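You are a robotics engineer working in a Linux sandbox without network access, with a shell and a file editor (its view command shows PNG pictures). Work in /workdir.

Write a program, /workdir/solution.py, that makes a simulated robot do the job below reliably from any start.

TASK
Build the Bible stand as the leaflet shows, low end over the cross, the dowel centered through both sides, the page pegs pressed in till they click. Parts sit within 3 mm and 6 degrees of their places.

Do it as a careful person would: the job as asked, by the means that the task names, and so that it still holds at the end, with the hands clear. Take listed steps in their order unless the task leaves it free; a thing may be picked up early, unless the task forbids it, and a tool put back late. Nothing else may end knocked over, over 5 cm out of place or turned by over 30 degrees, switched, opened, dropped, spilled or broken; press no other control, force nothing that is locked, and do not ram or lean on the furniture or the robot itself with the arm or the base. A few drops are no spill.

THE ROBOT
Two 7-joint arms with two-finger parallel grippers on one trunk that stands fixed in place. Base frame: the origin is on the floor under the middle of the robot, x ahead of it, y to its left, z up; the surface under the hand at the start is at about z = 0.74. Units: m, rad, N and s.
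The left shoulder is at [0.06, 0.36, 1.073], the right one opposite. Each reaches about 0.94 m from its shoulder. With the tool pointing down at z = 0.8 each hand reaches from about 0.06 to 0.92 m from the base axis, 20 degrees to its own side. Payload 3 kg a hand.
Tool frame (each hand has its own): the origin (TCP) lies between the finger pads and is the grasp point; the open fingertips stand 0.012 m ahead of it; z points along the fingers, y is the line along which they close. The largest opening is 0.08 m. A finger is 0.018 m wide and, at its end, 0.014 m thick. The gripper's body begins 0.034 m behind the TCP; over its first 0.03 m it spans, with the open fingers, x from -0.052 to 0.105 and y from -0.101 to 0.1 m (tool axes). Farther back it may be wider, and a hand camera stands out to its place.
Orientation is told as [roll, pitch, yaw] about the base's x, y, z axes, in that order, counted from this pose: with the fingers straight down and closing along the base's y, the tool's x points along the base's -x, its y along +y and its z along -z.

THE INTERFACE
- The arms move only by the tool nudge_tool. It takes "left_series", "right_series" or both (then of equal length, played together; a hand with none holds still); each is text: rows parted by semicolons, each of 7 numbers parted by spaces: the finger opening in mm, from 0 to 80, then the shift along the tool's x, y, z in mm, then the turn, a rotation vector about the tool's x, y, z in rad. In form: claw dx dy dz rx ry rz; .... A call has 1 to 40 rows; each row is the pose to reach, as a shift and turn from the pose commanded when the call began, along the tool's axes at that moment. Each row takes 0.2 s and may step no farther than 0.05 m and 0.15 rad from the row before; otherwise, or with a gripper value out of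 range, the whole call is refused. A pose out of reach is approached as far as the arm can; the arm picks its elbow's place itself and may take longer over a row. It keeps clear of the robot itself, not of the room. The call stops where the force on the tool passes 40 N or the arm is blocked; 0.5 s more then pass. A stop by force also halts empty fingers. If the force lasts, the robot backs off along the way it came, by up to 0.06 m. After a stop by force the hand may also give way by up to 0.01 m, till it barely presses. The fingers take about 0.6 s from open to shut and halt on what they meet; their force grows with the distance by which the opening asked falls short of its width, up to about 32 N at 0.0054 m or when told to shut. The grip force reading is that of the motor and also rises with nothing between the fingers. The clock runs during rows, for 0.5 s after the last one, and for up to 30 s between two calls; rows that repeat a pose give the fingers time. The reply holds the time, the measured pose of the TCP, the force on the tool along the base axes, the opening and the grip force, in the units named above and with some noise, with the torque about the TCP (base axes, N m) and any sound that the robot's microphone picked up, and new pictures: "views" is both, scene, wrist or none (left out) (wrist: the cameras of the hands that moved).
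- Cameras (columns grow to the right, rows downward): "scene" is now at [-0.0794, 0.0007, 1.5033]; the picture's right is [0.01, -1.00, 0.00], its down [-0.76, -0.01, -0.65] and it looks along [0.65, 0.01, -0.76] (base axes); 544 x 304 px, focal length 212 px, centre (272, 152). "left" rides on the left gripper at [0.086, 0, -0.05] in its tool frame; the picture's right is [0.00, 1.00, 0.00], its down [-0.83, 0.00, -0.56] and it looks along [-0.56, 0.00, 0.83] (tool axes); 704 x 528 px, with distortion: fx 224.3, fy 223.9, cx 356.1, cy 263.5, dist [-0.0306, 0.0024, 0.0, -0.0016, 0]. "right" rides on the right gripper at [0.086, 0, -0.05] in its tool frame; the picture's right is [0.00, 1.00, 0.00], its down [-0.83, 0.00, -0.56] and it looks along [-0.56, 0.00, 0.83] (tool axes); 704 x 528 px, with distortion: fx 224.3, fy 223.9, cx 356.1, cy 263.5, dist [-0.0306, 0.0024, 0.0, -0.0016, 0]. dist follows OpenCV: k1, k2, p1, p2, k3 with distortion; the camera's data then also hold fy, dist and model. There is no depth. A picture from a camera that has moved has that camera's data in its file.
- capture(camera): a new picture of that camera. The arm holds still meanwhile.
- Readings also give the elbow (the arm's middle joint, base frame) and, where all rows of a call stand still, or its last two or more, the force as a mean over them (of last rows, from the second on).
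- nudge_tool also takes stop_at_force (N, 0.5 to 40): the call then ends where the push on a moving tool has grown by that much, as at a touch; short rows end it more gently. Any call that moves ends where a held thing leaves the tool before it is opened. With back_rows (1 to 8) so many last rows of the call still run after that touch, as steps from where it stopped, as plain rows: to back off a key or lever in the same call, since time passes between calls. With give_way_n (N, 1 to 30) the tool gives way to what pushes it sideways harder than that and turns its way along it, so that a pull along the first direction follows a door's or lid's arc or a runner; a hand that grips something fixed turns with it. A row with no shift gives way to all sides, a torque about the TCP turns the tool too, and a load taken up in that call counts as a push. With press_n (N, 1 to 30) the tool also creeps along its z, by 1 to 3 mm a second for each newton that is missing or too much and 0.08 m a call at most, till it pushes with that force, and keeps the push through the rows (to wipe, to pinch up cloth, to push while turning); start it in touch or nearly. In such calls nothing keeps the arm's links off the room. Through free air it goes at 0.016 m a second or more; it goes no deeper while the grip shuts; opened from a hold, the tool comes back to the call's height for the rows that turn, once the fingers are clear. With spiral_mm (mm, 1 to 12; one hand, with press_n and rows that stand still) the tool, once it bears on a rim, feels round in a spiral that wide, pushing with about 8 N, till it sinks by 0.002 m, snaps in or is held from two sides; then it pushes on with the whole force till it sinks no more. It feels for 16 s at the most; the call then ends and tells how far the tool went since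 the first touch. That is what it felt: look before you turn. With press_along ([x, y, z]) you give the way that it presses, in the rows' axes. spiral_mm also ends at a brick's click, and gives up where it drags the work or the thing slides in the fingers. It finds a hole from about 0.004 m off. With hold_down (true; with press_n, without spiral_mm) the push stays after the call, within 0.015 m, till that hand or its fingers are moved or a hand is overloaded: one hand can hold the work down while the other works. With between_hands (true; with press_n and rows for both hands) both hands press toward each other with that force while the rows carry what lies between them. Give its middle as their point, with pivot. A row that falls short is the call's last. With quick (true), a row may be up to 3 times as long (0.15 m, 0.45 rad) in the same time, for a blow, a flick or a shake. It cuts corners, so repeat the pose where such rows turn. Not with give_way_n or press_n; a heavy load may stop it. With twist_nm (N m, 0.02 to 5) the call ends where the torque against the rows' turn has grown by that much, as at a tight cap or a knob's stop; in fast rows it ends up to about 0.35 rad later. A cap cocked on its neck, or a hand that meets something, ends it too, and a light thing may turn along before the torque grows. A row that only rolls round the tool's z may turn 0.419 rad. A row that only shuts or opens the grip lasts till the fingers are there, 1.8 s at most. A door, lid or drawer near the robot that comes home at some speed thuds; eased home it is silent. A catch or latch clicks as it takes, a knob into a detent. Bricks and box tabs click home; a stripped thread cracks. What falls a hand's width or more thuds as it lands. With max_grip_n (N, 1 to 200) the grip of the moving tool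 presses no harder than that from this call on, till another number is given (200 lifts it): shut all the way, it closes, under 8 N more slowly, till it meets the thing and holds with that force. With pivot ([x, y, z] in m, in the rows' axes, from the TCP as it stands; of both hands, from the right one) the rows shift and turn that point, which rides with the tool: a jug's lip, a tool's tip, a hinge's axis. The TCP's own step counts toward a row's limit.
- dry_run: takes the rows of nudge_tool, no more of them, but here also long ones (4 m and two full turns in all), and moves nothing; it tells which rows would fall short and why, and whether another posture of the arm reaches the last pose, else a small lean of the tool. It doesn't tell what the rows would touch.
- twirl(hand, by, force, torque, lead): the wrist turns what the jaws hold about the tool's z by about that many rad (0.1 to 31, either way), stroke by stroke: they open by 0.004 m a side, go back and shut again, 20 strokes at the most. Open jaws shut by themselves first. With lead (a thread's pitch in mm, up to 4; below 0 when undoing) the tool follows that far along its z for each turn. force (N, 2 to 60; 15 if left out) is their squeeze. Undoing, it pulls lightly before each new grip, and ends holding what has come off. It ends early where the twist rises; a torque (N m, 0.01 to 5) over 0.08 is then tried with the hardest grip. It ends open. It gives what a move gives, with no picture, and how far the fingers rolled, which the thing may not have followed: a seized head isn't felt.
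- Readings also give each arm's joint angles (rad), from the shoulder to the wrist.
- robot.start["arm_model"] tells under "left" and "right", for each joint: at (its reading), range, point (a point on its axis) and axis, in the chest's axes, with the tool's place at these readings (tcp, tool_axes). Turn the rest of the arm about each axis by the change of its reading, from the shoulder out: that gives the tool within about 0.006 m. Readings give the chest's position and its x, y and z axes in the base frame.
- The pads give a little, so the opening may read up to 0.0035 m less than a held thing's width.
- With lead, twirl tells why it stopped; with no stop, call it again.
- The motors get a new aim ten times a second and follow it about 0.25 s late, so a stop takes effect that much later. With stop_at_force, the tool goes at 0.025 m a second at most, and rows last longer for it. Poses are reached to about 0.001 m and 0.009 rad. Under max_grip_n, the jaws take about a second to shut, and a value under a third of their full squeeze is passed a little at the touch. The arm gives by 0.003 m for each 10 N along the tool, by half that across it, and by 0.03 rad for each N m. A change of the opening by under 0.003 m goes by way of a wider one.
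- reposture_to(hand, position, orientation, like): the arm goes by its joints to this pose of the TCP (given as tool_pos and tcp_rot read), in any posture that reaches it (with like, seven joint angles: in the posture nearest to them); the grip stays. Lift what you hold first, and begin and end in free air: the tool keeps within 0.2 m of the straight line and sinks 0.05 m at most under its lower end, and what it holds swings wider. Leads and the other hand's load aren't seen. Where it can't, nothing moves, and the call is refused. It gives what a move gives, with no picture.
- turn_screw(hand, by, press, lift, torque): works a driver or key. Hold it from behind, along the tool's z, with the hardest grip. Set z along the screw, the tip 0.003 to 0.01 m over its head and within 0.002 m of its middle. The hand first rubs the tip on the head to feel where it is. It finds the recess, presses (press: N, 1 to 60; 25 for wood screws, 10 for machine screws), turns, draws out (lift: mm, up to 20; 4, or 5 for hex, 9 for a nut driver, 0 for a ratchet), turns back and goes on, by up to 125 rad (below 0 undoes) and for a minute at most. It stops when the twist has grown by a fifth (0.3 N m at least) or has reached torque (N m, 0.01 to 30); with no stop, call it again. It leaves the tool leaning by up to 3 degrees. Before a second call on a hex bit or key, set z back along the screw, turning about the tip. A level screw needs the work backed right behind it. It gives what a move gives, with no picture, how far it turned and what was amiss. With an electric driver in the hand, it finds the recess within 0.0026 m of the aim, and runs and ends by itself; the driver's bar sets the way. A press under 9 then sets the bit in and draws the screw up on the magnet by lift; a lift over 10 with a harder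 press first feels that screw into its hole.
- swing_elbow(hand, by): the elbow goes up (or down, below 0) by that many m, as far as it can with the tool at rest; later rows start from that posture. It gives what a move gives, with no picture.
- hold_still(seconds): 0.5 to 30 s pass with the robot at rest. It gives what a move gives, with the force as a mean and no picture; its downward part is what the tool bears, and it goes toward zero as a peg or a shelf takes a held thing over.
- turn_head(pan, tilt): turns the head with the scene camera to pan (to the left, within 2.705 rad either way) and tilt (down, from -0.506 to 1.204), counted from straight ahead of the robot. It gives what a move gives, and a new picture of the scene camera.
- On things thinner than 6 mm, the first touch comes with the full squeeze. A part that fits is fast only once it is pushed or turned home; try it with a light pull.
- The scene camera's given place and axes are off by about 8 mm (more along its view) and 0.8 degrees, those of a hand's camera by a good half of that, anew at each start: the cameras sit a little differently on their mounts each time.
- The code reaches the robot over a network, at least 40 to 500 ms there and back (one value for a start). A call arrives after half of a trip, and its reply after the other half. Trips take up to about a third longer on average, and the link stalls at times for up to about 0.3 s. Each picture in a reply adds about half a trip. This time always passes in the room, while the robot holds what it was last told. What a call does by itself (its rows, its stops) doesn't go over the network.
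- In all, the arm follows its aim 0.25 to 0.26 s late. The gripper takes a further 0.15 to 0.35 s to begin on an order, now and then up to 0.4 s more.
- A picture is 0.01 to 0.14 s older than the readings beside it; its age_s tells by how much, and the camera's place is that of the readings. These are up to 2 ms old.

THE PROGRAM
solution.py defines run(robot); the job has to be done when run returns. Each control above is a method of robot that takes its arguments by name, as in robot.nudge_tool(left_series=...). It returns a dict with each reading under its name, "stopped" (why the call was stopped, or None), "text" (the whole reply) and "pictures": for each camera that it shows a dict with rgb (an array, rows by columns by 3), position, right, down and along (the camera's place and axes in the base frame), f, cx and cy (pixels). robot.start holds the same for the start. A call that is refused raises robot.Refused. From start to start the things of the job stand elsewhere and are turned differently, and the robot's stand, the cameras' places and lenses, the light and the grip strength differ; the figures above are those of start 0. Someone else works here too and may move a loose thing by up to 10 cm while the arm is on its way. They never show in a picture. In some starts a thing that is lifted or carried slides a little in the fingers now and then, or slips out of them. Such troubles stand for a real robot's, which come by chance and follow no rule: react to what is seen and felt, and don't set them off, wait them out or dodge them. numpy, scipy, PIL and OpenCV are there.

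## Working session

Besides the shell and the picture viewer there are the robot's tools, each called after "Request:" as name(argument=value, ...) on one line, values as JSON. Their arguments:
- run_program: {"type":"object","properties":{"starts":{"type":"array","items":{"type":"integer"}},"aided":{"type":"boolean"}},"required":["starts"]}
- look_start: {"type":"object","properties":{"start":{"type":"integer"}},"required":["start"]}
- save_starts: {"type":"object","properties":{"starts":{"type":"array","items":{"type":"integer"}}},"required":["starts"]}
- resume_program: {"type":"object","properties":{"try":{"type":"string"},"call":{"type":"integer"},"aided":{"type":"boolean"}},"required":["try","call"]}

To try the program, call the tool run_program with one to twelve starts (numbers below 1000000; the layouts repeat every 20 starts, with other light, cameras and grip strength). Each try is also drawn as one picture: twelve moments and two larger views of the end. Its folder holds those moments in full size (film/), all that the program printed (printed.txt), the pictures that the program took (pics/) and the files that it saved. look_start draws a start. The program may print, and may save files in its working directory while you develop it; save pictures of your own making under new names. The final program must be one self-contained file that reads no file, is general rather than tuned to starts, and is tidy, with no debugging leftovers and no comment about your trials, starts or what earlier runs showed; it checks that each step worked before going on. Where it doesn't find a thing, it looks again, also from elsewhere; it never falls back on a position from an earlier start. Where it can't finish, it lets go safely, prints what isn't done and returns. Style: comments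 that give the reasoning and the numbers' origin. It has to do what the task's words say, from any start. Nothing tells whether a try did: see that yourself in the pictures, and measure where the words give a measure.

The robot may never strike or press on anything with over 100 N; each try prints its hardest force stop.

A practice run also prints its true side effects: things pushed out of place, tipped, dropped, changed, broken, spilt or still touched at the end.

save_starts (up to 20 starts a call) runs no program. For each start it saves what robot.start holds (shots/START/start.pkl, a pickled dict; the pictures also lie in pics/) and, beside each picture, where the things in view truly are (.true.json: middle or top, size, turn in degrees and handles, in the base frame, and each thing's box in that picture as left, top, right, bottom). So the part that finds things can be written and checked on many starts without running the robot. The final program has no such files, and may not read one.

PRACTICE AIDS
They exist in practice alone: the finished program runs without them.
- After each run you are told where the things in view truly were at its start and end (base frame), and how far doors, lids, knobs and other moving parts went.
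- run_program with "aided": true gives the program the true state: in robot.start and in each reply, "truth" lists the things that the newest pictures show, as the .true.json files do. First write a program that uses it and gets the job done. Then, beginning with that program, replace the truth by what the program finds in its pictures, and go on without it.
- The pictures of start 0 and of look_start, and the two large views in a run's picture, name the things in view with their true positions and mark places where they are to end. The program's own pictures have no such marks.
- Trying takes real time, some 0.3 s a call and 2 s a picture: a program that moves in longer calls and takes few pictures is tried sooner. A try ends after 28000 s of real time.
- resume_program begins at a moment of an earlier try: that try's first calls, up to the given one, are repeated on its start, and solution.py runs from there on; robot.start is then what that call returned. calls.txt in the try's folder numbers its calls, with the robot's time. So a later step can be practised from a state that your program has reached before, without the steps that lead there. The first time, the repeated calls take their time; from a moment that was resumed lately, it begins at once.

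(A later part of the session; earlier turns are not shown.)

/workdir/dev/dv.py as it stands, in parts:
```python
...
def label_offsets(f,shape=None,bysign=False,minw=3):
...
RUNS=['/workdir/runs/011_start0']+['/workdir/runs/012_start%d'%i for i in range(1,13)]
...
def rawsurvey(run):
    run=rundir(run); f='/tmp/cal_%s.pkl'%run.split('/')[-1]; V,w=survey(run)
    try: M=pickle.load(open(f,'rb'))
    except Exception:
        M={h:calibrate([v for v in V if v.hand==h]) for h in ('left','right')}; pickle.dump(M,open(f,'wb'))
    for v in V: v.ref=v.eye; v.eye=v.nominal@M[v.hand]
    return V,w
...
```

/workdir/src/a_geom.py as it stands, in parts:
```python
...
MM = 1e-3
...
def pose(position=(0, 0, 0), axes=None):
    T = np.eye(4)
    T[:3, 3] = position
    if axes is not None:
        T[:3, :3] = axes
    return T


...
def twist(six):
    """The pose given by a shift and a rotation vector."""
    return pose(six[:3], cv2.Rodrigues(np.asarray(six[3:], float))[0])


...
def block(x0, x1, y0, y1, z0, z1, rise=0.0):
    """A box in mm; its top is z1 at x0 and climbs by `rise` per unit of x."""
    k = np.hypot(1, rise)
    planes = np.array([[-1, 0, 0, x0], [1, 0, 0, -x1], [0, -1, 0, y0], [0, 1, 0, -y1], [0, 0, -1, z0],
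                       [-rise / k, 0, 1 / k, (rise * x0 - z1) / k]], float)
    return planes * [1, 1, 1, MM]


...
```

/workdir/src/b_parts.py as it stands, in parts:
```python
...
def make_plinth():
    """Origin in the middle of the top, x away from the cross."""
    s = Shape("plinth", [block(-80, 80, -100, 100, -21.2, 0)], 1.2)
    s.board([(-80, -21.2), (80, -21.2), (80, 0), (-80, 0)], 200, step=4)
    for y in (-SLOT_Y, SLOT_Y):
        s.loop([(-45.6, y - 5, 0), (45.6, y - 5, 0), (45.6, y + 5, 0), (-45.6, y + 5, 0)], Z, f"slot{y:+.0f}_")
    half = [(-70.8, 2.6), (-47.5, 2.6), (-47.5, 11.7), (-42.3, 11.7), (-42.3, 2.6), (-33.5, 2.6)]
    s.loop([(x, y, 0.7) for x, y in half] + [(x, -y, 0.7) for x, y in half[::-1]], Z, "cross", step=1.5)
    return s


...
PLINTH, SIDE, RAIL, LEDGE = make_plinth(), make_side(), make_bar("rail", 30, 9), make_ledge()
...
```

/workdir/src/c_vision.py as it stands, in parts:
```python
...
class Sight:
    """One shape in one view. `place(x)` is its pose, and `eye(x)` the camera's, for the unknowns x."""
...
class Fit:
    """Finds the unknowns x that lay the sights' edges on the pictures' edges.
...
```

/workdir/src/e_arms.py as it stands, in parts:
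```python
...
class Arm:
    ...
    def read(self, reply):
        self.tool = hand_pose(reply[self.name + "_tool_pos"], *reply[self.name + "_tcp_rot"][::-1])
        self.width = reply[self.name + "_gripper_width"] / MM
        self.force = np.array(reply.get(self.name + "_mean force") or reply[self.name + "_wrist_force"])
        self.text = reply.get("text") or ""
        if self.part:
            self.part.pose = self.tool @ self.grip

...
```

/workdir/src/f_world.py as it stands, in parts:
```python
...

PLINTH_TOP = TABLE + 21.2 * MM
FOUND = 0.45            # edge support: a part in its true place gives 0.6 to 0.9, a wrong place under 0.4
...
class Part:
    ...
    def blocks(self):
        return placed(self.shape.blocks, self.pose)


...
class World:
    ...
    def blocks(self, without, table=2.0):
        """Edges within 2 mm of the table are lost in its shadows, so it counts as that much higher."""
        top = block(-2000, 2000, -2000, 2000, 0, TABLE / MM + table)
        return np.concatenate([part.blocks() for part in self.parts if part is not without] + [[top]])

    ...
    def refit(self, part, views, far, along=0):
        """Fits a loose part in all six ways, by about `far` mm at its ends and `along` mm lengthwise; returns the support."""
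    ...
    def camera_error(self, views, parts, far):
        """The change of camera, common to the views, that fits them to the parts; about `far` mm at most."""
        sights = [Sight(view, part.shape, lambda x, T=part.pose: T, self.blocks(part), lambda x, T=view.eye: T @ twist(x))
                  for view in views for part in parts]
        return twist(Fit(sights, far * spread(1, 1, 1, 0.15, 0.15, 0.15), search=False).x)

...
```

```bash
cd /workdir && python3 - <<'EOF'
s=open('/workdir/src/b_parts.py').read()
s=s.replace("block(-80, 80, -100, 100, -21.2, 0)], 1.2)","block(-80, 80, -100, 100, -22, 0)], 2.0)").replace("[(-80, -21.2), (80, -21.2),","[(-80, -22), (80, -22),")
open('/workdir/src/b_parts.py','w').write(s)
s=open('/workdir/src/f_world.py').read()
s=s.replace("TABLE + 21.2 * MM","TABLE + 22 * MM")
open('/workdir/src/f_world.py','w').write(s)
EOF
cd dev; cat > t20.py <<'EOF'
from dv import *
S=[];SS=[]
for i in map(int,sys.argv[1].split(',')):
    V,w=rawsurvey(RUNS[i])
    for k in range(3):
        sup=[w.refit(p,V,1) for p in w.parts]
        for h in ('left','right'):
            H=[v for v in V if v.hand==h]; E=w.camera_error(H,w.parts,1.0)
            for v in H: v.eye=v.eye@E
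    sup=[w.refit(p,V,1) for p in w.parts]
    print(i,' '.join('%s %.1f/%.2f'%(p.shape.name[:3],p.pose[2,3]*1e3,s) for p,s in zip(w.parts,sup)))
    for p in w.parts:
        S+=[Sight(v,p.shape,lambda x,T=p.pose:T@twist(x),w.blocks(p)) for v in V if p.shape in (PLINTH,SIDE)]
f=Fit(S,np.full(6,1e-6),False); label_offsets(f,PLINTH,True,100); label_offsets(f,SIDE,False,150)
EOF
python3 t20.py 0,4,5,6,7,9
```

```text
0 pli 762.0/0.82 sid 758.4/0.70 sid 758.6/0.71 rai 774.9/0.72 rai 774.7/0.81 rai 774.8/0.78 led 798.8/0.67 dow 756.2/0.67 peg 749.8/0.79 peg 749.5/0.79
4 pli 762.0/0.77 sid 759.2/0.63 sid 759.2/0.66 rai 775.2/0.73 rai 775.4/0.74 rai 775.4/0.71 led 799.2/0.60 dow 756.7/0.66 peg 750.1/0.69 peg 749.8/0.72
5 pli 762.0/0.81 sid 758.7/0.69 sid 758.8/0.73 rai 774.9/0.77 rai 774.9/0.80 rai 775.0/0.79 led 799.0/0.63 dow 756.4/0.69 peg 750.1/0.78 peg 750.1/0.80
6 pli 762.0/0.81 sid 758.8/0.63 sid 759.0/0.69 rai 775.3/0.71 rai 775.0/0.68 rai 775.1/0.65 led 799.1/0.59 dow 756.5/0.66 peg 750.0/0.73 peg 749.9/0.68
7 pli 762.0/0.78 sid 758.8/0.63 sid 759.0/0.65 rai 775.2/0.68 rai 775.0/0.70 rai 775.1/0.68 led 799.0/0.60 dow 756.5/0.62 peg 750.0/0.74 peg 749.7/0.76
9 pli 762.0/0.83 sid 759.0/0.66 sid 759.0/0.70 rai 774.7/0.74 rai 774.8/0.79 rai 774.9/0.77 led 798.7/0.59 dow 756.1/0.71 peg 749.4/0.73 peg 750.1/0.75
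  e3-          n= 137 w=0.85 at [-79.72 -98.78  -9.18] off [ 0.25  0.08 -0.  ] sd [0.21 0.39 1.  ]
  slot-65_0-   n=2100 w=0.93 at [ -0.32 -70.     0.  ] off [ 0.    0.1  -0.38] sd [1.   0.04 0.06]
  slot-65_1-   n= 207 w=0.86 at [ 45.6 -65.    0. ] off [ 0.01 -0.   -1.2 ] sd [0.2  1.   0.33]
  slot-65_2-   n=2117 w=0.94 at [ -0.46 -60.     0.  ] off [-0.   -0.19 -0.48] sd [1.   0.04 0.06]
  slot-65_3-   n= 215 w=0.93 at [-45.6  -64.98   0.  ] off [-0.15  0.   -0.14] sd [0.13 1.   0.29]
  slot+65_0+   n=2362 w=0.92 at [-0.28 60.    0.  ] off [ 0.    0.09 -0.34] sd [1.   0.03 0.06]
  slot+65_2+   n=2348 w=0.92 at [-0.18 70.    0.  ] off [-0.   -0.36 -0.4 ] sd [1.   0.03 0.06]
  slot+65_3+   n= 242 w=0.91 at [-45.6   64.99   0.  ] off [-0.09 -0.   -0.33] sd [0.11 1.   0.25]
  cross0+      n=1248 w=0.97 at [-59.15   2.6    0.7 ] off [ 0.    0.16 -0.44] sd [1.   0.04 0.08]
  cross1+      n= 470 w=0.98 at [-47.5    7.16   0.7 ] off [ 0.07  0.   -0.76] sd [0.07 1.   0.18]
  cross2+      n= 237 w=0.98 at [-44.9  11.7   0.7] off [ 0.    0.06 -0.49] sd [1.   0.1  0.17]
  cross3+      n= 470 w=0.98 at [-42.3    7.16   0.7 ] off [ 0.29  0.   -0.52] sd [0.08 1.   0.18]
  cross4+      n= 467 w=0.96 at [-37.91   2.6    0.7 ] off [ 0.    0.18 -0.43] sd [1.   0.07 0.13]
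  cross5-      n= 150 w=0.97 at [-33.5   -0.55   0.7 ] off [ 0.33  0.   -0.44] sd [0.14 1.   0.31]
  cross6-      n= 463 w=0.97 at [-37.93  -2.6    0.7 ] off [-0.   -0.11 -0.31] sd [1.   0.07 0.13]
  cross7-      n= 468 w=0.97 at [-42.3   -7.15   0.7 ] off [ 0.33  0.   -0.51] sd [0.08 1.   0.18]
  cross8-      n= 236 w=0.97 at [-44.91 -11.7    0.7 ] off [-0.   -0.02 -0.39] sd [1.   0.1  0.17]
  cross9-      n= 473 w=0.97 at [-47.5   -7.17   0.7 ] off [ 0.08 -0.   -0.72] sd [0.07 1.   0.17]
  cross10-     n=1252 w=0.97 at [-59.13  -2.6    0.7 ] off [-0.   -0.14 -0.34] sd [1.   0.04 0.08]
  cross11-     n= 156 w=0.95 at [-70.8   -0.55   0.7 ] off [ 0.17 -0.   -0.64] sd [0.12 1.   0.29]
  e2-          n= 726 w=0.82 at [ -1.44 -99.45  -0.95] off [ 0.   -0.17 -0.57] sd [1.   0.09 0.15]
  slot+65_1+   n= 232 w=0.88 at [45.6 65.   0. ] off [-0.01 -0.   -1.24] sd [0.19 1.   0.31]
  e3+          n= 119 w=0.95 at [-79.73  98.77  -9.04] off [ 0.3  0.1 -0. ] sd [0.23 0.41 1.  ]
  c3-          n=1086 w=0.83 at [-79.98 -47.98  -1.83] off [0.05 0.   0.2 ] sd [0.06 1.   0.4 ]
  c3+          n=1074 w=0.84 at [-79.98  49.95  -1.79] off [-0.12  0.   -0.74] sd [0.06 1.   0.41]
  c2-          n=1304 w=0.88 at [ 79.68 -46.7   -1.22] off [-0.21 -0.    0.81] sd [0.06 1.   0.14]
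  c2+          n=1430 w=0.89 at [79.71 49.02 -1.26] off [ 0.    0.   -0.07] sd [0.05 1.   0.13]
  e2+          n= 855 w=0.85 at [-0.3  99.65 -1.24] off [-0.    0.05 -0.36] sd [1.   0.06 0.15]
  e0           n= 923 w=0.88 at [-60.7    2.29   0.36] off [-0.    0.06 -0.21] sd [1.   0.07 0.09]
  e1           n= 397 w=0.55 at [-44.8    1.37  -7.08] off [ 0.02 -0.    0.  ] sd [0.15 0.17 1.  ]
  e2           n=2253 w=0.54 at [ -1.3    2.27 -13.11] off [-0.    0.31  1.01] sd [1.   0.07 0.12]
  e4           n= 652 w=0.87 at [59.85  2.17  0.37] off [-0.    0.   -0.17] sd [1.   0.09 0.12]
  e5           n=2877 w=0.93 at [74.76  1.43 63.85] off [-0.03 -0.02 -0.  ] sd [0.03 0.04 1.  ]
  e6           n= 761 w=0.90 at [ 69.02   0.07 121.64] off [ 0.03 -0.01 -0.04] sd [0.86 0.05 0.52]
  c6           n= 362 w=0.87 at [ 74.79   0.01 124.65] off [0.2  0.   0.53] sd [0.1  1.   0.14]
  e7           n=1039 w=0.82 at [ 63.1    0.01 107.94] off [-0.04  0.09 -0.  ] sd [0.05 0.06 1.  ]
  c7           n= 466 w=0.78 at [ 62.94  -0.01 118.22] off [ 0.26  0.   -0.27] sd [0.09 1.   0.11]
  e8           n= 382 w=0.79 at [58.26  0.23 97.13] off [ 0.    0.09 -0.03] sd [1.   0.09 0.09]
  c8           n= 373 w=0.72 at [62.85  0.   97.4 ] off [0.26 0.   0.04] sd [0.13 1.   0.2 ]
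  e9           n= 414 w=0.80 at [ 52.94   1.26 104.97] off [0.03 0.14 0.  ] sd [0.08 0.11 1.  ]
  e10          n=1992 w=0.93 at [ 38.78   0.07 103.51] off [ 0.01 -0.02  0.  ] sd [0.86 0.03 0.52]
  c10          n= 330 w=0.85 at [ 52.97   0.01 111.51] off [-0.6   0.   -0.24] sd [0.13 1.   0.19]
  e11          n=1108 w=0.86 at [25.1   0.32 85.07] off [-0.11  0.06 -0.  ] sd [0.05 0.06 1.  ]
  c11          n= 542 w=0.78 at [24.94  0.02 95.4 ] off [0.51 0.   0.68] sd [0.08 1.   0.12]
  e12          n= 484 w=0.82 at [20.25  0.44 74.34] off [0.   0.05 0.02] sd [1.   0.09 0.09]
  c12          n= 451 w=0.78 at [24.85  0.08 74.6 ] off [0.13 0.   0.33] sd [0.1  1.   0.18]
  e13          n= 524 w=0.82 at [14.94  1.54 82.13] off [ 0.    0.09 -0.  ] sd [0.07 0.1  1.  ]
  e14          n=2337 w=0.94 at [ 0.86  0.07 80.76] off [-0.   -0.03  0.03] sd [0.86 0.03 0.52]
  c14          n= 441 w=0.88 at [15.01  0.   88.64] off [-0.61 -0.   -0.05] sd [0.11 1.   0.16]
  e15          n=1242 w=0.86 at [-12.93   0.38  62.34] off [-0.05  0.    0.  ] sd [0.05 0.06 1.  ]
  c15          n= 633 w=0.79 at [-13.07   0.01  72.58] off [0.57 0.   0.91] sd [0.07 1.   0.12]
  e16          n= 549 w=0.83 at [-17.77   0.47  51.54] off [0.   0.06 0.03] sd [1.   0.09 0.09]
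  c16          n= 476 w=0.77 at [-13.15   0.04  51.8 ] off [ 0.13 -0.    0.34] sd [0.13 1.   0.22]
  e17          n= 628 w=0.82 at [-23.05   1.43  59.38] off [-0.08  0.23 -0.  ] sd [0.07 0.1  1.  ]
  e18          n=2710 w=0.94 at [-37.37   0.08  57.84] off [-0.03 -0.01  0.08] sd [0.86 0.03 0.52]
  c18          n= 425 w=0.89 at [-22.96   0.01  65.85] off [-0.62  0.   -0.09] sd [0.17 1.   0.28]
  e19          n=1383 w=0.89 at [-51.44   0.41  38.75] off [-0.05 -0.06  0.  ] sd [0.05 0.06 1.  ]
  c19          n= 720 w=0.81 at [-51.56  -0.    49.5 ] off [0.66 0.   0.62] sd [0.06 1.   0.12]
  e20          n= 890 w=0.88 at [-57.84   0.21  27.52] off [0.   0.02 0.01] sd [1.   0.07 0.08]
  c20          n= 559 w=0.82 at [-51.65   0.04  27.8 ] off [ 0.26  0.   -0.22] sd [0.12 1.   0.25]
  e21          n= 769 w=0.83 at [-64.52   1.54  34.92] off [-0.06  0.31 -0.  ] sd [0.06 0.1  1.  ]
  c21          n= 279 w=0.73 at [-64.35   0.2   27.8 ] off [ 0.5  -0.   -0.03] sd [0.14 1.   0.4 ]
  e22          n=1056 w=0.92 at [-69.54   0.08  38.54] off [ 0.01 -0.04 -0.01] sd [0.86 0.06 0.52]
  c22          n= 534 w=0.87 at [-64.43   0.    40.87] off [-0.61 -0.   -0.23] sd [0.12 1.   0.26]
  e23          n=2296 w=0.90 at [-74.79   0.42  17.94] off [ 0.05 -0.07 -0.  ] sd [0.04 0.05 1.  ]
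  c23          n= 750 w=0.89 at [-74.91  -0.    35.48] off [-0.12 -0.   -0.3 ] sd [0.05 1.   0.12]
  hole         n=1365 w=0.83 at [35.96  2.26 33.53] off [ 0.11  0.03 -0.03] sd [0.08 0.06 0.09]
  c0           n= 437 w=0.87 at [-74.93   0.01   0.5 ] off [ 0.65  0.   -0.99] sd [0.17 1.   0.37]
```

```bash
cd /workdir && ls -la . src dev && wc -l src/*.py && cat src/a_geom.py src/b_parts.py
```

```text
.:
total 96
drwxr-xr-x  9 agent agent  4096 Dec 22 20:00 .
drwxr-xr-x 22 root  root   4096 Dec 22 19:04 ..
drwxr-xr-x  2 agent agent  4096 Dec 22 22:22 __pycache__
drwxr-xr-x  2 agent agent  4096 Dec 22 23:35 dev
drwxr-xr-x  2 agent agent  4096 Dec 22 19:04 pics
drwxr-xr-x 26 agent agent  4096 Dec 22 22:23 runs
drwxr-xr-x 22 agent agent  4096 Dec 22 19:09 shots
-rw-r--r--  1 agent agent 58326 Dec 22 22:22 solution.py
drwxr-xr-x  2 agent agent  4096 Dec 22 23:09 src
drwxr-xr-x  3 agent agent  4096 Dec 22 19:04 start0

dev:
total 11716
drwxr-xr-x 2 agent agent    4096 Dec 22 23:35 .
drwxr-xr-x 9 agent agent    4096 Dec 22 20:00 ..
-rw-r--r-- 1 agent agent    1444 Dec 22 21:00 P0.pkl
-rw-r--r-- 1 agent agent  594187 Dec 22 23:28 a.png
-rw-r--r-- 1 agent agent 1268719 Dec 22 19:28 b.png
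-rwxr-xr-x 1 agent agent     119 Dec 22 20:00 build.sh
-rw-r--r-- 1 agent agent 2603788 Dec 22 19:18 c.png
-rw-r--r-- 1 agent agent     224 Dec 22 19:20 c0.npy
-rw-r--r-- 1 agent agent     293 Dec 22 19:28 c0.pkl
-rw-r--r-- 1 agent agent    7646 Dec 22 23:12 dv.py
-rw-r--r-- 1 agent agent     944 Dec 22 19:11 e1.py
-rw-r--r-- 1 agent agent    2607 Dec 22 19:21 e2.py
-rw-r--r-- 1 agent agent    1300 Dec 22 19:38 e3.py
-rw-r--r-- 1 agent agent     946 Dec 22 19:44 e4.py
-rw-r--r-- 1 agent agent    6162 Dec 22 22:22 hook.py
-rw-r--r-- 1 agent agent    2754 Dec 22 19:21 lib0.py
-rw-r--r-- 1 agent agent 3615683 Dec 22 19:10 m_left.png
-rw-r--r-- 1 agent agent 3730727 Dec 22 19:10 m_right.png
-rwxr-xr-x 1 agent agent     159 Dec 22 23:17 par.sh
-rw-r--r-- 1 agent agent     690 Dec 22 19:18 show.py
-rw-r--r-- 1 agent agent     340 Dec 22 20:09 sv.py
-rw-r--r-- 1 agent agent    1075 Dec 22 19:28 t1.py
-rw-r--r-- 1 agent agent     698 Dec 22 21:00 t10.py
-rw-r--r-- 1 agent agent    1034 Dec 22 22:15 t11.py
-rw-r--r-- 1 agent agent     984 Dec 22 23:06 t12.py
-rw-r--r-- 1 agent agent     626 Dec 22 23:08 t13.py
-rw-r--r-- 1 agent agent    1293 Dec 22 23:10 t14.py
-rw-r--r-- 1 agent agent     619 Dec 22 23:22 t15.py
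-rw-r--r-- 1 agent agent     966 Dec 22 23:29 t16.py
-rw-r--r-- 1 agent agent     970 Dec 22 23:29 t17.py
-rw-r--r-- 1 agent agent    1075 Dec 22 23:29 t18.py
-rw-r--r-- 1 agent agent    1058 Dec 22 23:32 t19.py
-rw-r--r-- 1 agent agent    1298 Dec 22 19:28 t2.py
-rw-r--r-- 1 agent agent     689 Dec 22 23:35 t20.py
-rw-r--r-- 1 agent agent     818 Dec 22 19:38 t3.py
-rw-r--r-- 1 agent agent    2593 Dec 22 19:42 t4.py
-rw-r--r-- 1 agent agent    1100 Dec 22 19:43 t5.py
-rw-r--r-- 1 agent agent    1146 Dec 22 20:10 t6.py
-rw-r--r-- 1 agent agent    1771 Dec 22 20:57 t7.py
-rw-r--r-- 1 agent agent     432 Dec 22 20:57 t8.py
-rw-r--r-- 1 agent agent     174 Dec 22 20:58 t9.py
-rw-r--r-- 1 agent agent     660 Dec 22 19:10 tab.py
-rw-r--r-- 1 agent agent    4698 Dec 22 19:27 vis0.py
-rw-r--r-- 1 agent agent    2053 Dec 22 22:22 x1.py
-rw-r--r-- 1 agent agent     230 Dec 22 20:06 x2.py

src:
total 84
drwxr-xr-x 2 agent agent  4096 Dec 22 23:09 .
drwxr-xr-x 9 agent agent  4096 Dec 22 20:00 ..
-rw-r--r-- 1 agent agent  8445 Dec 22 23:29 a_geom.py
-rw-r--r-- 1 agent agent  5561 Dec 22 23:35 b_parts.py
-rw-r--r-- 1 agent agent 10920 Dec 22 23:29 c_vision.py
-rw-r--r-- 1 agent agent  9572 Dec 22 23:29 d_volume.py
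-rw-r--r-- 1 agent agent  6683 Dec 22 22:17 e_arms.py
-rw-r--r-- 1 agent agent  7792 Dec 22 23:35 f_world.py
-rw-r--r-- 1 agent agent 15320 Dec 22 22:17 g_task.py
  213 src/a_geom.py
  121 src/b_parts.py
  198 src/c_vision.py
  146 src/d_volume.py
  139 src/e_arms.py
  162 src/f_world.py
  331 src/g_task.py
 1310 total
from functools import cached_property

import cv2
import numpy as np
from numpy.linalg import inv
from scipy.optimize import least_squares
from scipy.spatial.transform import Rotation

MM = 1e-3
DEG = np.pi / 180
TABLE = 0.74
X, Y, Z = np.eye(3)


class Trouble(Exception):
    """A step did not work out."""


# --------------------------------------------------------------------------
# Poses are 4 x 4 matrices.
# --------------------------------------------------------------------------

def pose(position=(0, 0, 0), axes=None):
    T = np.eye(4)
    T[:3, 3] = position
    if axes is not None:
        T[:3, :3] = axes
    return T


def shift(x=0.0, y=0.0, z=0.0):
    return pose((x, y, z))


def turn(axis, angle):
    return pose(axes=cv2.Rodrigues(np.asarray(axis, float) * angle)[0])


def twist(six):
    """The pose given by a shift and a rotation vector."""
    return pose(six[:3], cv2.Rodrigues(np.asarray(six[3:], float))[0])


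def untwist(T):
    return np.r_[T[:3, 3], Rotation.from_matrix(T[:3, :3]).as_rotvec()]


def apply(T, points):
    return np.asarray(points, float) @ T[:3, :3].T + T[:3, 3]


def unit(v):
    return v / (np.linalg.norm(v, axis=-1, keepdims=True) + 1e-12)


def heading(v):
    return np.arctan2(v[1], v[0])


def wrap(angle):
    return (angle + np.pi) % (2 * np.pi) - np.pi


def apart(A, B):
    """Distance and angle between two poses."""
    d = untwist(inv(A) @ B)
    return np.linalg.norm(d[:3]), np.linalg.norm(d[3:])


def swing(a, b):
    """The smallest turn that takes direction a to b."""
    return turn(unit(np.cross(a, b)), np.arctan2(np.linalg.norm(np.cross(a, b)), a @ b))


# --------------------------------------------------------------------------
# Shapes: edges to look for, and convex blocks that hide things and may be hit.
# A block is six planes (outward normal, offset).
# --------------------------------------------------------------------------

def block(x0, x1, y0, y1, z0, z1, rise=0.0):
    """A box in mm; its top is z1 at x0 and climbs by `rise` per unit of x."""
    k = np.hypot(1, rise)
    planes = np.array([[-1, 0, 0, x0], [1, 0, 0, -x1], [0, -1, 0, y0], [0, 1, 0, -y1], [0, 0, -1, z0],
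                       [-rise / k, 0, 1 / k, (rise * x0 - z1) / k]], float)
    return planes * [1, 1, 1, MM]


def placed(blocks, T):
    return np.asarray(blocks) @ inv(T)


def distances(points, blocks):
    """Lower bound of the distance of each point from the blocks; below zero inside one."""
    return (blocks[..., :3] @ points.T + blocks[..., 3:]).max(1).min(0, initial=1.0)


def clearance(points, blocks):
    return distances(points, blocks).min(initial=1.0)


def free_share(eye, points, blocks, slack=0.4 * MM):
    """How much of the way from the eye to each point is clear of the blocks (grazing by `slack` is free)."""
    start = (blocks[..., :3] @ eye + blocks[..., 3] + slack)[..., None]
    rate = blocks[..., :3] @ (points - eye).T
    cut = -start / np.where(np.abs(rate) < 1e-12, 1e-12, rate)
    enter = np.where(rate < 0, cut, 0).max(1)
    leave = np.where(rate >= 0, cut, 1).min(1)
    return np.where(enter < leave, enter, 1).min(0, initial=1)


def hidden(eye, points, blocks, slack=0.4 * MM):
    return free_share(eye, points, blocks, slack) < 1


class Shape:
    """Edge samples of a part in its own frame. Sizes are given in mm."""

    def __init__(self, name, blocks, rounding=0.0):
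        self.name, self.blocks, self.rounding = name, np.array(blocks), rounding * MM
        self.samples = np.zeros((0, 4, 3))      # point, tangent, the normals of its two faces
        self.labels = []
        self.rings = np.zeros((0, 3))           # turned parts: height, radius, slope of the outline

    def line(self, a, b, n1, n2, label, step=3.0):
        a, b = np.array(a, float), np.array(b, float)
        length = np.linalg.norm(b - a)
        if length < 4:
            return
        # 1.5 mm from the corners, where edges run together in the picture.
        share = np.linspace(1.5, length - 1.5, max(3, round(length / step))) / length
        rows = [[(a + (b - a) * s) * MM, (b - a) / length, n1, n2] for s in share]
        self.samples = np.concatenate([self.samples, rows])
        self.labels += [label] * len(rows)

    def loop(self, corners, normal, label, step=3.0):
        """A mark or an opening on one face."""
        for i, a in enumerate(corners):
            self.line(a, corners[(i + 1) % len(corners)], normal, normal, f"{label}{i}", step)

    def circle(self, centre, radius, normal, label, rim=False, count=20):
        """The mouth of a hole, or with `rim` the end of a cylinder."""
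        u = unit(np.cross(normal, [0.3, 0.5, 0.8]))
        v = np.cross(normal, u)
        for a in np.arange(count) * 2 * np.pi / count:
            out = u * np.cos(a) + v * np.sin(a)
            row = [(centre + radius * out) * MM, np.cross(normal, out), normal, out if rim else normal]
            self.samples = np.concatenate([self.samples, [row]])
            self.labels.append(label)

    def board(self, outline, thickness, step=3.0):
        """A board cut to an anticlockwise (x, z) outline, with y across it."""
        P = np.array([[x, 0, z] for x, z in outline], float)
        normals = [np.cross(Y, unit(b - a)) for a, b in zip(P, np.roll(P, -1, 0))]
        h = Y * thickness / 2
        for i, (a, b) in enumerate(zip(P, np.roll(P, -1, 0))):
            self.line(a + h, b + h, normals[i], Y, f"e{i}", step)
            self.line(b - h, a - h, normals[i], -Y, f"e{i}", step)
            self.line(a - h, a + h, normals[i], normals[i - 1], f"c{i}", 1.5)

    @cached_property
    def points(self):
        """Points on the edges and round the rings."""
        around = np.arange(8) * np.pi / 4
        rings = [(r * np.cos(a), r * np.sin(a), z) for z, r, _ in self.rings for a in around]
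        return np.r_[self.samples[:, 0], np.reshape(rings, (-1, 3))]

    @cached_property
    def probes(self):
        """Points spread evenly inside the shape, 3 to 8 mm outside it, and along its edges."""
        low, high = self.points.min(0) - 8 * MM, self.points.max(0) + 8 * MM
        points = low + (high - low) * (np.arange(4000)[:, None] * [0.8191725, 0.6710436, 0.5497005] % 1)
        gap = distances(points, self.blocks)
        return points[gap < -0.3 * MM][:90], points[gap > 3 * MM][:60], self.points[::1 + len(self.points) // 90]

    @cached_property
    def levers(self):
        """About how far its ends lie from each of its axes."""
        variance = self.probes[0].var(0)
        return 1.7 * np.sqrt(variance.sum() - variance)

    @property
    def turned(self):
        return len(self.rings) > 0

    def edges(self, eye):
        """Points and tangents of the edges that face an eye (in the part's frame), and their labels."""
        point, tangent, n1, n2 = self.samples.transpose(1, 0, 2)
        look = unit(eye - point)
        facing = np.array([(look * n1).sum(1), (look * n2).sum(1)])
        # A rounded edge shows in its middle if both faces are seen, else where the line of sight touches it.
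        middle, square = unit(n1 + n2), (n1 * n2).sum(1, keepdims=True)
        touch = unit(np.cross(tangent, look))
        touch *= np.sign((touch * middle).sum(1, keepdims=True))
        out = np.where(facing.min(0)[:, None] > 0.05, middle, touch)
        convex = (np.cross(n1, n2) * tangent).sum(1, keepdims=True) > 0.1
        point = point + convex * self.rounding * (out - (n1 + n2) / (1 + square))
        keep = facing.max(0) > 0.12
        point, tangent, labels = point[keep], tangent[keep], np.array(self.labels)[keep]
        if not self.turned:
            keep = ~hidden(eye, point, self.blocks)
            return point[keep], tangent[keep], labels[keep]
        # The outline of a turned part is where the line of sight touches each ring.
        z, r, slope = self.rings.T
        cos = (r + slope * (eye[2] - z)) / max(np.hypot(eye[0], eye[1]), 1e-6)
        seen = np.abs(cos) < 0.95
        for side in (-1, 1):
            a = heading(eye) + side * np.arccos(cos[seen])
            out = np.c_[np.cos(a), np.sin(a), 0 * a]
            point = np.r_[point, out * r[seen, None] + Z * z[seen, None]]
            tangent = np.r_[tangent, unit(out * slope[seen, None] + Z)]
            labels = np.r_[labels, ["outline"] * seen.sum()]
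        keep = ~hidden(eye, point, self.blocks, slack=1.5 * MM)
        return point[keep], tangent[keep], labels[keep]


# --------------------------------------------------------------------------
# The kit, in mm, measured in close pictures.
# --------------------------------------------------------------------------

SLOT_Y = 65.0           # the sides stand this far from the middle of the plinth
TAB = 13.5              # the tab under a side
NOTCHES = (-58.0, -18.0, 20.0, 58.0)    # along a side: the ledge's, then the three rails'
NOTCH_DEPTH = 18.0      # under the sloped edge
LAP = 14.0              # depth of the notches in a rail and in the ledge
HOLE = np.array([36.0, 0.0, 33.5])      # the dowel's hole in a side
PEG_Y = 40.0            # the holes in the ledge
PIN = 10.0


def slope_top(x):
    """Height of a side's sloped edge over its shoulders."""
    return 80.6 + 0.6 * x


def make_plinth():
    """Origin in the middle of the top, x away from the cross."""
    s = Shape("plinth", [block(-80, 80, -100, 100, -22, 0)], 2.0)
    s.board([(-80, -22), (80, -22), (80, 0), (-80, 0)], 200, step=4)
    for y in (-SLOT_Y, SLOT_Y):
        s.loop([(-45.6, y - 5, 0), (45.6, y - 5, 0), (45.6, y + 5, 0), (-45.6, y + 5, 0)], Z, f"slot{y:+.0f}_")
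    half = [(-70.8, 2.6), (-47.5, 2.6), (-47.5, 11.7), (-42.3, 11.7), (-42.3, 2.6), (-33.5, 2.6)]
    s.loop([(x, y, 0.7) for x, y in half] + [(x, -y, 0.7) for x, y in half[::-1]], Z, "cross", step=1.5)
    return s


def make_side():
    """Origin between the shoulders, x toward the high end."""
    outline = [(-75, 0), (-45, 0), (-45, -TAB), (45, -TAB), (45, 0), (75, 0), (75, slope_top(75))]
    blocks, right = [block(-45, 45, -4.5, 4.5, -TAB, 1)], 75
    for x in NOTCHES[::-1]:
        half = 6.35 if x == NOTCHES[0] else 4.85
        a, b, floor = x + half, x - half, slope_top(x) - NOTCH_DEPTH
        outline += [(a, slope_top(a)), (a, floor), (b, floor), (b, slope_top(b))]
        blocks += [block(a, right, -4.5, 4.5, 0, slope_top(a), 0.6), block(b - 1, a + 1, -4.5, 4.5, 0, floor)]
        right = b
    s = Shape("side", blocks + [block(-75, right, -4.5, 4.5, 0, slope_top(-75), 0.6)], 0.8)
    s.board(outline + [(-75, slope_top(-75))], 9)
    for side in (-1, 1):
        s.circle(HOLE + side * 4.5 * Y, 5.6, side * Y, "hole")
    return s


def make_bar(name, height, thickness):
    """A rail or the ledge. Origin in the middle of the top, x along it."""
    h, low, lap = thickness / 2, -height, LAP - height
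    s = Shape(name, [block(-100, 100, -h, h, lap, 0)] +
              [block(a, b, -h, h, low, lap + 1) for a, b in ((-100, -70.2), (-59.8, 59.8), (70.2, 100))], 0.8)
    s.board([(-100, low), (-70.2, low), (-70.2, lap), (-59.8, lap), (-59.8, low), (59.8, low), (59.8, lap),
             (70.2, lap), (70.2, low), (100, low), (100, 0), (-100, 0)], thickness, step=4)
    s.height, s.thickness = height, thickness
    return s


def make_ledge():
    s = make_bar("ledge", 54, 12)
    for x in (-PEG_Y, PEG_Y):
        s.circle(X * x, 3.3, Z, f"hole{x:+.0f}")
    return s


def make_dowel():
    """Origin in the middle, z along it."""
    s = Shape("dowel", [block(-5, 5, -5, 5, -90, 90)])
    s.rings = np.array([(z * MM, 5 * MM, 0) for z in np.linspace(-85, 85, 58)])
    for end in (-1, 1):
        s.circle(Z * 90 * end, 3.5, Z * end, f"end{end}", rim=True, count=16)
    return s


def make_peg():
    """Origin at the shoulder over the pin, z toward the knob."""
    s = Shape("peg", [block(-5.7, 5.7, -5.7, 5.7, 0, 25), block(-2.2, 2.2, -2.2, 2.2, -PIN, 1)])
    s.rings = np.array([(z * MM, 5.75 * MM, 0) for z in np.linspace(1.5, 15, 10)] +
                       [(z * MM, 2.25 * MM, 0) for z in np.linspace(-8, -1.5, 6)] +
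                       [(z * MM, 5.75 * MM, 0) for z in (21.5, 22.5)])
    s.circle(Z * 0.0, 5.75, -Z, "shoulder", rim=True, count=16)
    s.circle(Z * -PIN, 1.6, -Z, "tip", rim=True, count=10)
    s.circle(Z * 24.3, 5.0, Z, "top", rim=True, count=16)
    return s


PLINTH, SIDE, RAIL, LEDGE = make_plinth(), make_side(), make_bar("rail", 30, 9), make_ledge()
DOWEL, PEG = make_dowel(), make_peg()


# --------------------------------------------------------------------------
# The hand, in its tool frame: the given sizes, filled in from pictures of it.
# --------------------------------------------------------------------------

DOWN = pose(axes=np.diag([-1.0, 1.0, -1.0]))    # the tool at roll = pitch = yaw = 0
LENS = pose((0.086, 0, -0.05), [[0, -0.8268, -0.5625], [1, 0, 0], [0, -0.5625, 0.8268]])
LENS_ELEVATION = np.arctan2(0.8268, 0.5625)     # how far below the horizon the camera then looks
CAMERA_BOXES = [3, 4]
GROOVE = 4 * MM         # a shallow groove crosses the pads this far ahead of the TCP


def hand_boxes(opening):
    """Boxes in mm: body, flange, rear box, camera, its stalk, wrist, then each finger in four steps."""
    boxes = [(-22, 22, -103, 103, -108, -34), (-31, 31, -35, 35, -110, -60), (-53, -25, -18, 18, -82, -42),
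             (74, 112, -16, 16, -84, -47), (30, 85, -6, 6, -98, -72), (-46, 46, -92, 92, -150, -108),
             (-48, 48, -48, 48, -260, -150)]
    h = opening / 2
    for x, inner, outer, z0, z1 in ((9, 0, 14.5, -7, 11.5), (10, 5, 20, -14, -7), (10.5, 9, 24, -19, -14),
                                    (11, 12, 26.5, -34, -19)):
        boxes += [(-x, x, h + inner, h + outer, z0, z1), (-x, x, -h - outer, -h - inner, z0, z1)]
    return boxes


def hand_blocks(opening):
    return np.array([block(*b) for b in hand_boxes(opening)])


def hand_corners(opening):
    return np.array([(b[i], b[j], b[k]) for b in hand_boxes(opening) for i in (0, 1) for j in (2, 3) for k in (4, 5)]) * MM
```

```bash
cd /workdir && cat src/c_vision.py
```

```text
# --------------------------------------------------------------------------
# Seeing: the known shapes are fitted to the edges in the pictures.
# --------------------------------------------------------------------------

class View:
    """A picture, the pose of its camera, and what of the hands is in its way."""

    def __init__(self, picture, nominal, mount, blockers):
        self.nominal, self.eye, self.blockers = nominal, nominal @ mount, blockers
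        self.focal = np.array([picture["f"], picture.get("fy", picture["f"])])
        self.centre = np.array([picture["cx"], picture["cy"]]) - 0.5     # given from the corner of a pixel
        self.dist = np.array(picture.get("dist", np.zeros(5)), float)
        self.rgb = np.ascontiguousarray(picture["rgb"], np.uint8)
        self.image = cv2.GaussianBlur(self.rgb.astype(np.float32), (0, 0), 0.6)

    def pixels(self, points):
        """Pixels of points in the camera's frame, by OpenCV's lens model."""
        depth = np.maximum(points[..., 2], 1e-3)
        x, y = np.clip(points[..., 0] / depth, -2.2, 2.2), np.clip(points[..., 1] / depth, -2.2, 2.2)
        k1, k2, p1, p2, k3 = self.dist
        r2 = x * x + y * y
        g = 1 + r2 * (k1 + r2 * (k2 + r2 * k3))
        return np.stack([x * g + 2 * p1 * x * y + p2 * (r2 + 2 * x * x),
                         y * g + p1 * (r2 + 2 * y * y) + 2 * p2 * x * y], -1) * self.focal + self.centre

    def project(self, points):
        return self.pixels(apply(inv(self.eye), points))

    def rays(self, uv):
        """Directions in the camera's frame."""
        flat = (np.asarray(uv, float).reshape(-1, 1, 2) - self.centre) / self.focal
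        flat = cv2.undistortPointsIter(flat, np.eye(3), self.dist, None, None, (cv2.TERM_CRITERIA_COUNT, 10, 0))[:, 0]
        return unit(np.c_[flat, np.ones(len(flat))])

    def depths(self, blocks, step):
        """How far each pixel sees before one of the blocks, 2 m at most; worked out in squares of `step` pixels."""
        rows, columns = self.rgb.shape[:2]
        uv = np.stack(np.meshgrid(np.arange(step / 2, columns, step), np.arange(step / 2, rows, step)), -1)
        rays = self.rays(uv)
        shares = free_share(self.eye[:3, 3], apply(self.eye, 2 * rays / rays[:, 2:]), blocks)
        return cv2.resize(2 * shares.reshape(uv.shape[:2]).astype(np.float32), (columns, rows), interpolation=cv2.INTER_NEAREST)

    def free(self):
        """The pixels that no hand covers, with 8 pixels to spare."""
        return cv2.erode(self.depths(self.blockers, 8), np.ones((17, 17))) == 2

    def inside(self, uv, margin=5):
        rows, columns = self.image.shape[:2]
        return ((uv > margin) & (uv < [columns - margin, rows - margin])).all(-1)

    def edge_strength(self, uv, normal, reach):
        """Colour change per pixel along each normal, in half pixels from -reach to reach, and the brightness."""
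        steps = np.arange(-2 * reach - 1, 2 * reach + 2) * 0.5
        along = normal[:, ::-1] * [1, -1]
        colour = 0
        for t in (-1.2, 0, 1.2):
            at = ((uv + t * along)[:, None] + steps[:, None] * normal[:, None]).astype(np.float32)
            colour += cv2.remap(self.image, at, None, cv2.INTER_CUBIC, borderMode=cv2.BORDER_REPLICATE) / 3
        return np.linalg.norm(colour[:, 2:] - colour[:, :-2], axis=2), colour[:, 1:-1].mean(2)


class Sight:
    """One shape in one view. `place(x)` is its pose, and `eye(x)` the camera's, for the unknowns x."""

    def __init__(self, view, shape, place, blockers=(), eye=None):
        self.view, self.shape, self.place = view, shape, place
        self.eye = eye or (lambda x: view.eye)
        self.blockers = np.concatenate([view.blockers, np.reshape(blockers, (-1, 6, 4))])

    def measure(self, x, reach):
        """For the visible edge samples: how they move with x, and the edges found within `reach` pixels."""
        T, eye = self.place(x), self.eye(x)
        point, tangent, label = self.shape.edges(apply(inv(T), eye[:3, 3]))
        to_camera = inv(eye) @ T
        uv = self.view.pixels(apply(to_camera, point))
        along = self.view.pixels(apply(to_camera, point + MM * tangent)) - uv
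        keep = self.view.inside(uv) & (np.linalg.norm(along, axis=1) > 0.2)
        keep[keep] = ~hidden(eye[:3, 3], apply(T, point[keep]), self.blockers, slack=-0.7 * MM)
        self.uv, self.label, point = uv[keep], label[keep], point[keep]
        self.point = point
        self.normal = unit(along[keep])[:, ::-1] * [1, -1]
        if not keep.any():
            return np.zeros((0, len(x))), np.zeros((0, 4 * reach + 1)), np.zeros((0, 4 * reach + 1))
        moved = [self.view.pixels(apply(inv(self.eye(x + d)) @ self.place(x + d), point)) for d in 1e-5 * np.eye(len(x))]
        rates = ((np.array(moved) - self.uv) * self.normal).sum(2).T / 1e-5
        return (rates, *self.view.edge_strength(self.uv, self.normal, reach))


def find_peaks(strength, brightness):
    """Place (pixels from the middle) and quality (0 to 1) of each peak of the edge strength."""
    left, mid, right = strength[:, :-2], strength[:, 1:-1], strength[:, 2:]
    fine = 0.5 * (left - right) / np.minimum(left - 2 * mid + right, -1e-6)
    place = (np.arange(mid.shape[1]) - mid.shape[1] // 2 + np.clip(fine, -0.5, 0.5)) * 0.5
    # Grain and wood figure give about 1.5 levels a pixel, more where it is bright.
    floor = 2.5 + 0.03 * brightness[:, 1:-1]
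    return place, np.where((mid > left) & (mid >= right), mid ** 2 / (mid ** 2 + floor ** 2), 0)


class Fit:
    """Finds the unknowns x that lay the sights' edges on the pictures' edges.

    `spread` is the standard deviation of x known beforehand. A random search over
    that range picks the right edges, then least squares gives a fraction of a pixel.
    `support` is the share of the visible edge length that was found.
    """

    def __init__(self, sights, spread, search=True):
        self.sights, self.spread = sights, np.array(spread, float)
        self.x = np.zeros(len(self.spread))
        self.support, self.count, self.error = 0.0, 0, self.spread
        if not self.measure(2):
            return
        if search:
            self.search()
        for width in (1.5, 0.8, 0.6):
            if self.measure(4):
                self.refine(width)

    def measure(self, reach):
        self.rates, strength, brightness = map(np.concatenate, zip(*(s.measure(self.x, reach) for s in self.sights)))
        self.count = len(self.rates)
        if self.count >= 8:
            self.place, self.quality = find_peaks(strength, brightness)
        return self.count >= 8

    def search(self):
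        reach = int(np.clip(2.5 * np.percentile(np.linalg.norm(self.rates * self.spread, axis=1), 97) + 2, 4, 40))
        self.measure(reach)
        random = np.random.default_rng(0)
        loose = inv(self.rates.T @ self.rates / self.count + np.diag(0.05 / self.spread ** 2))
        # Some 350 samples will do, if the few that tell a thing no other tells (a rail's ends) are among them.
        worth = 3 + ((self.rates @ loose) * self.rates).sum(1)
        some = random.random(self.count) < 350 * worth / worth.sum()
        rates, quality = self.rates[some], np.pad(self.quality[some], ((0, 0), (6, 6)))
        row, middle = np.arange(len(rates)), quality.shape[1] // 2
        # Later rounds try near the best guesses, in steps shaped by what moves the edges.
        step = np.linalg.cholesky(inv(rates.T @ rates / len(rates) + np.diag(4 / self.spread ** 2)))
        guesses = random.normal(size=(4000, len(self.x))) * self.spread
        for width in (max(reach / 8, 1.5), max(reach / 14, 1.1), 1.0, 0.7):
            blur = np.exp(-0.5 * (np.arange(-15, 16) * 0.5 / width) ** 2)
            table = np.minimum(cv2.filter2D(quality, -1, blur[None], borderType=cv2.BORDER_CONSTANT), 1)
            index = np.clip(np.rint(2 * guesses @ rates.T).astype(int) + middle, 0, 2 * middle)
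            score = table[row, index].mean(1) - 0.004 * ((guesses / self.spread) ** 2).sum(1)
            best = guesses[np.argsort(-score)[:60]]
            near = np.repeat(best, 40, 0)
            guesses = np.r_[best, near + 0.8 * width * random.normal(size=near.shape) @ step.T]
        self.x = self.x + best[0]

    def refine(self, width):
        row, step = np.arange(self.count), np.zeros(len(self.x))
        for _ in range(6):
            miss = self.place - (self.rates @ step)[:, None]
            weight = self.quality * np.exp(-0.5 * (miss / width) ** 2)
            pick = weight.argmax(1)
            self.miss, self.weight = miss[row, pick], weight[row, pick]
            # Neighbouring samples err together, so each counts as if good to 1 pixel only.
            normal = (self.rates.T * self.weight) @ self.rates + np.diag(1 / self.spread ** 2)
            pull = self.rates.T @ (self.weight * self.miss) - (self.x + step) / self.spread ** 2
            step = step + np.linalg.solve(normal, pull)
        self.x = self.x + step
        self.covariance = np.linalg.inv(normal)
        self.error = np.sqrt(np.diag(self.covariance))
        self.support = self.weight.mean()


def calibrate(views):
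    """How a hand's camera sits on its mount, from points matched between its pictures.

    The two rays to one point must meet. The views are turned far against each other,
    which tells all six numbers of the mount to about 0.2 mm and 0.5 mrad.
    """
    sift = cv2.SIFT_create(contrastThreshold=0.015, enable_precise_upscale=True)
    features = []
    for view in views:
        points, marks = sift.detectAndCompute(cv2.cvtColor(view.rgb, cv2.COLOR_RGB2GRAY), view.free().astype(np.uint8))
        features.append((view.rays(cv2.KeyPoint_convert(points)), marks) if len(points) > 1 else None)
    pairs = [(i, j, features[i][0][a.queryIdx], features[j][0][a.trainIdx])
             for i in range(len(views)) for j in range(i) if features[i] and features[j]
             for a, b in cv2.BFMatcher().knnMatch(features[i][1], features[j][1], k=2) if a.distance < 0.75 * b.distance]
    if len(pairs) < 50:
        raise Trouble("the pictures have too little in common to check the camera")
    first, second, ray1, ray2 = map(np.array, zip(*pairs))
    nominal = np.array([view.nominal for view in views])

    def misses(x, keep):
        eyes = nominal @ twist(x)
        a, b = eyes[first[keep]], eyes[second[keep]]
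        u, v = np.einsum("nij,nj->ni", a[:, :3, :3], ray1[keep]), np.einsum("nij,nj->ni", b[:, :3, :3], ray2[keep])
        across_u, across_v = np.cross(a[:, :3, 3] - b[:, :3, 3], u), np.cross(a[:, :3, 3] - b[:, :3, 3], v)
        return views[0].focal[0] * (u * across_v).sum(1) / np.sqrt((across_u ** 2 + across_v ** 2).sum(1))

    x = np.zeros(6)
    for pixels in (10, 3, 1.2):
        keep = np.abs(misses(x, slice(None))) < pixels
        x = least_squares(misses, x, loss="cauchy", f_scale=pixels / 3, x_scale=0.01, args=(keep,)).x
    return twist(x)
```

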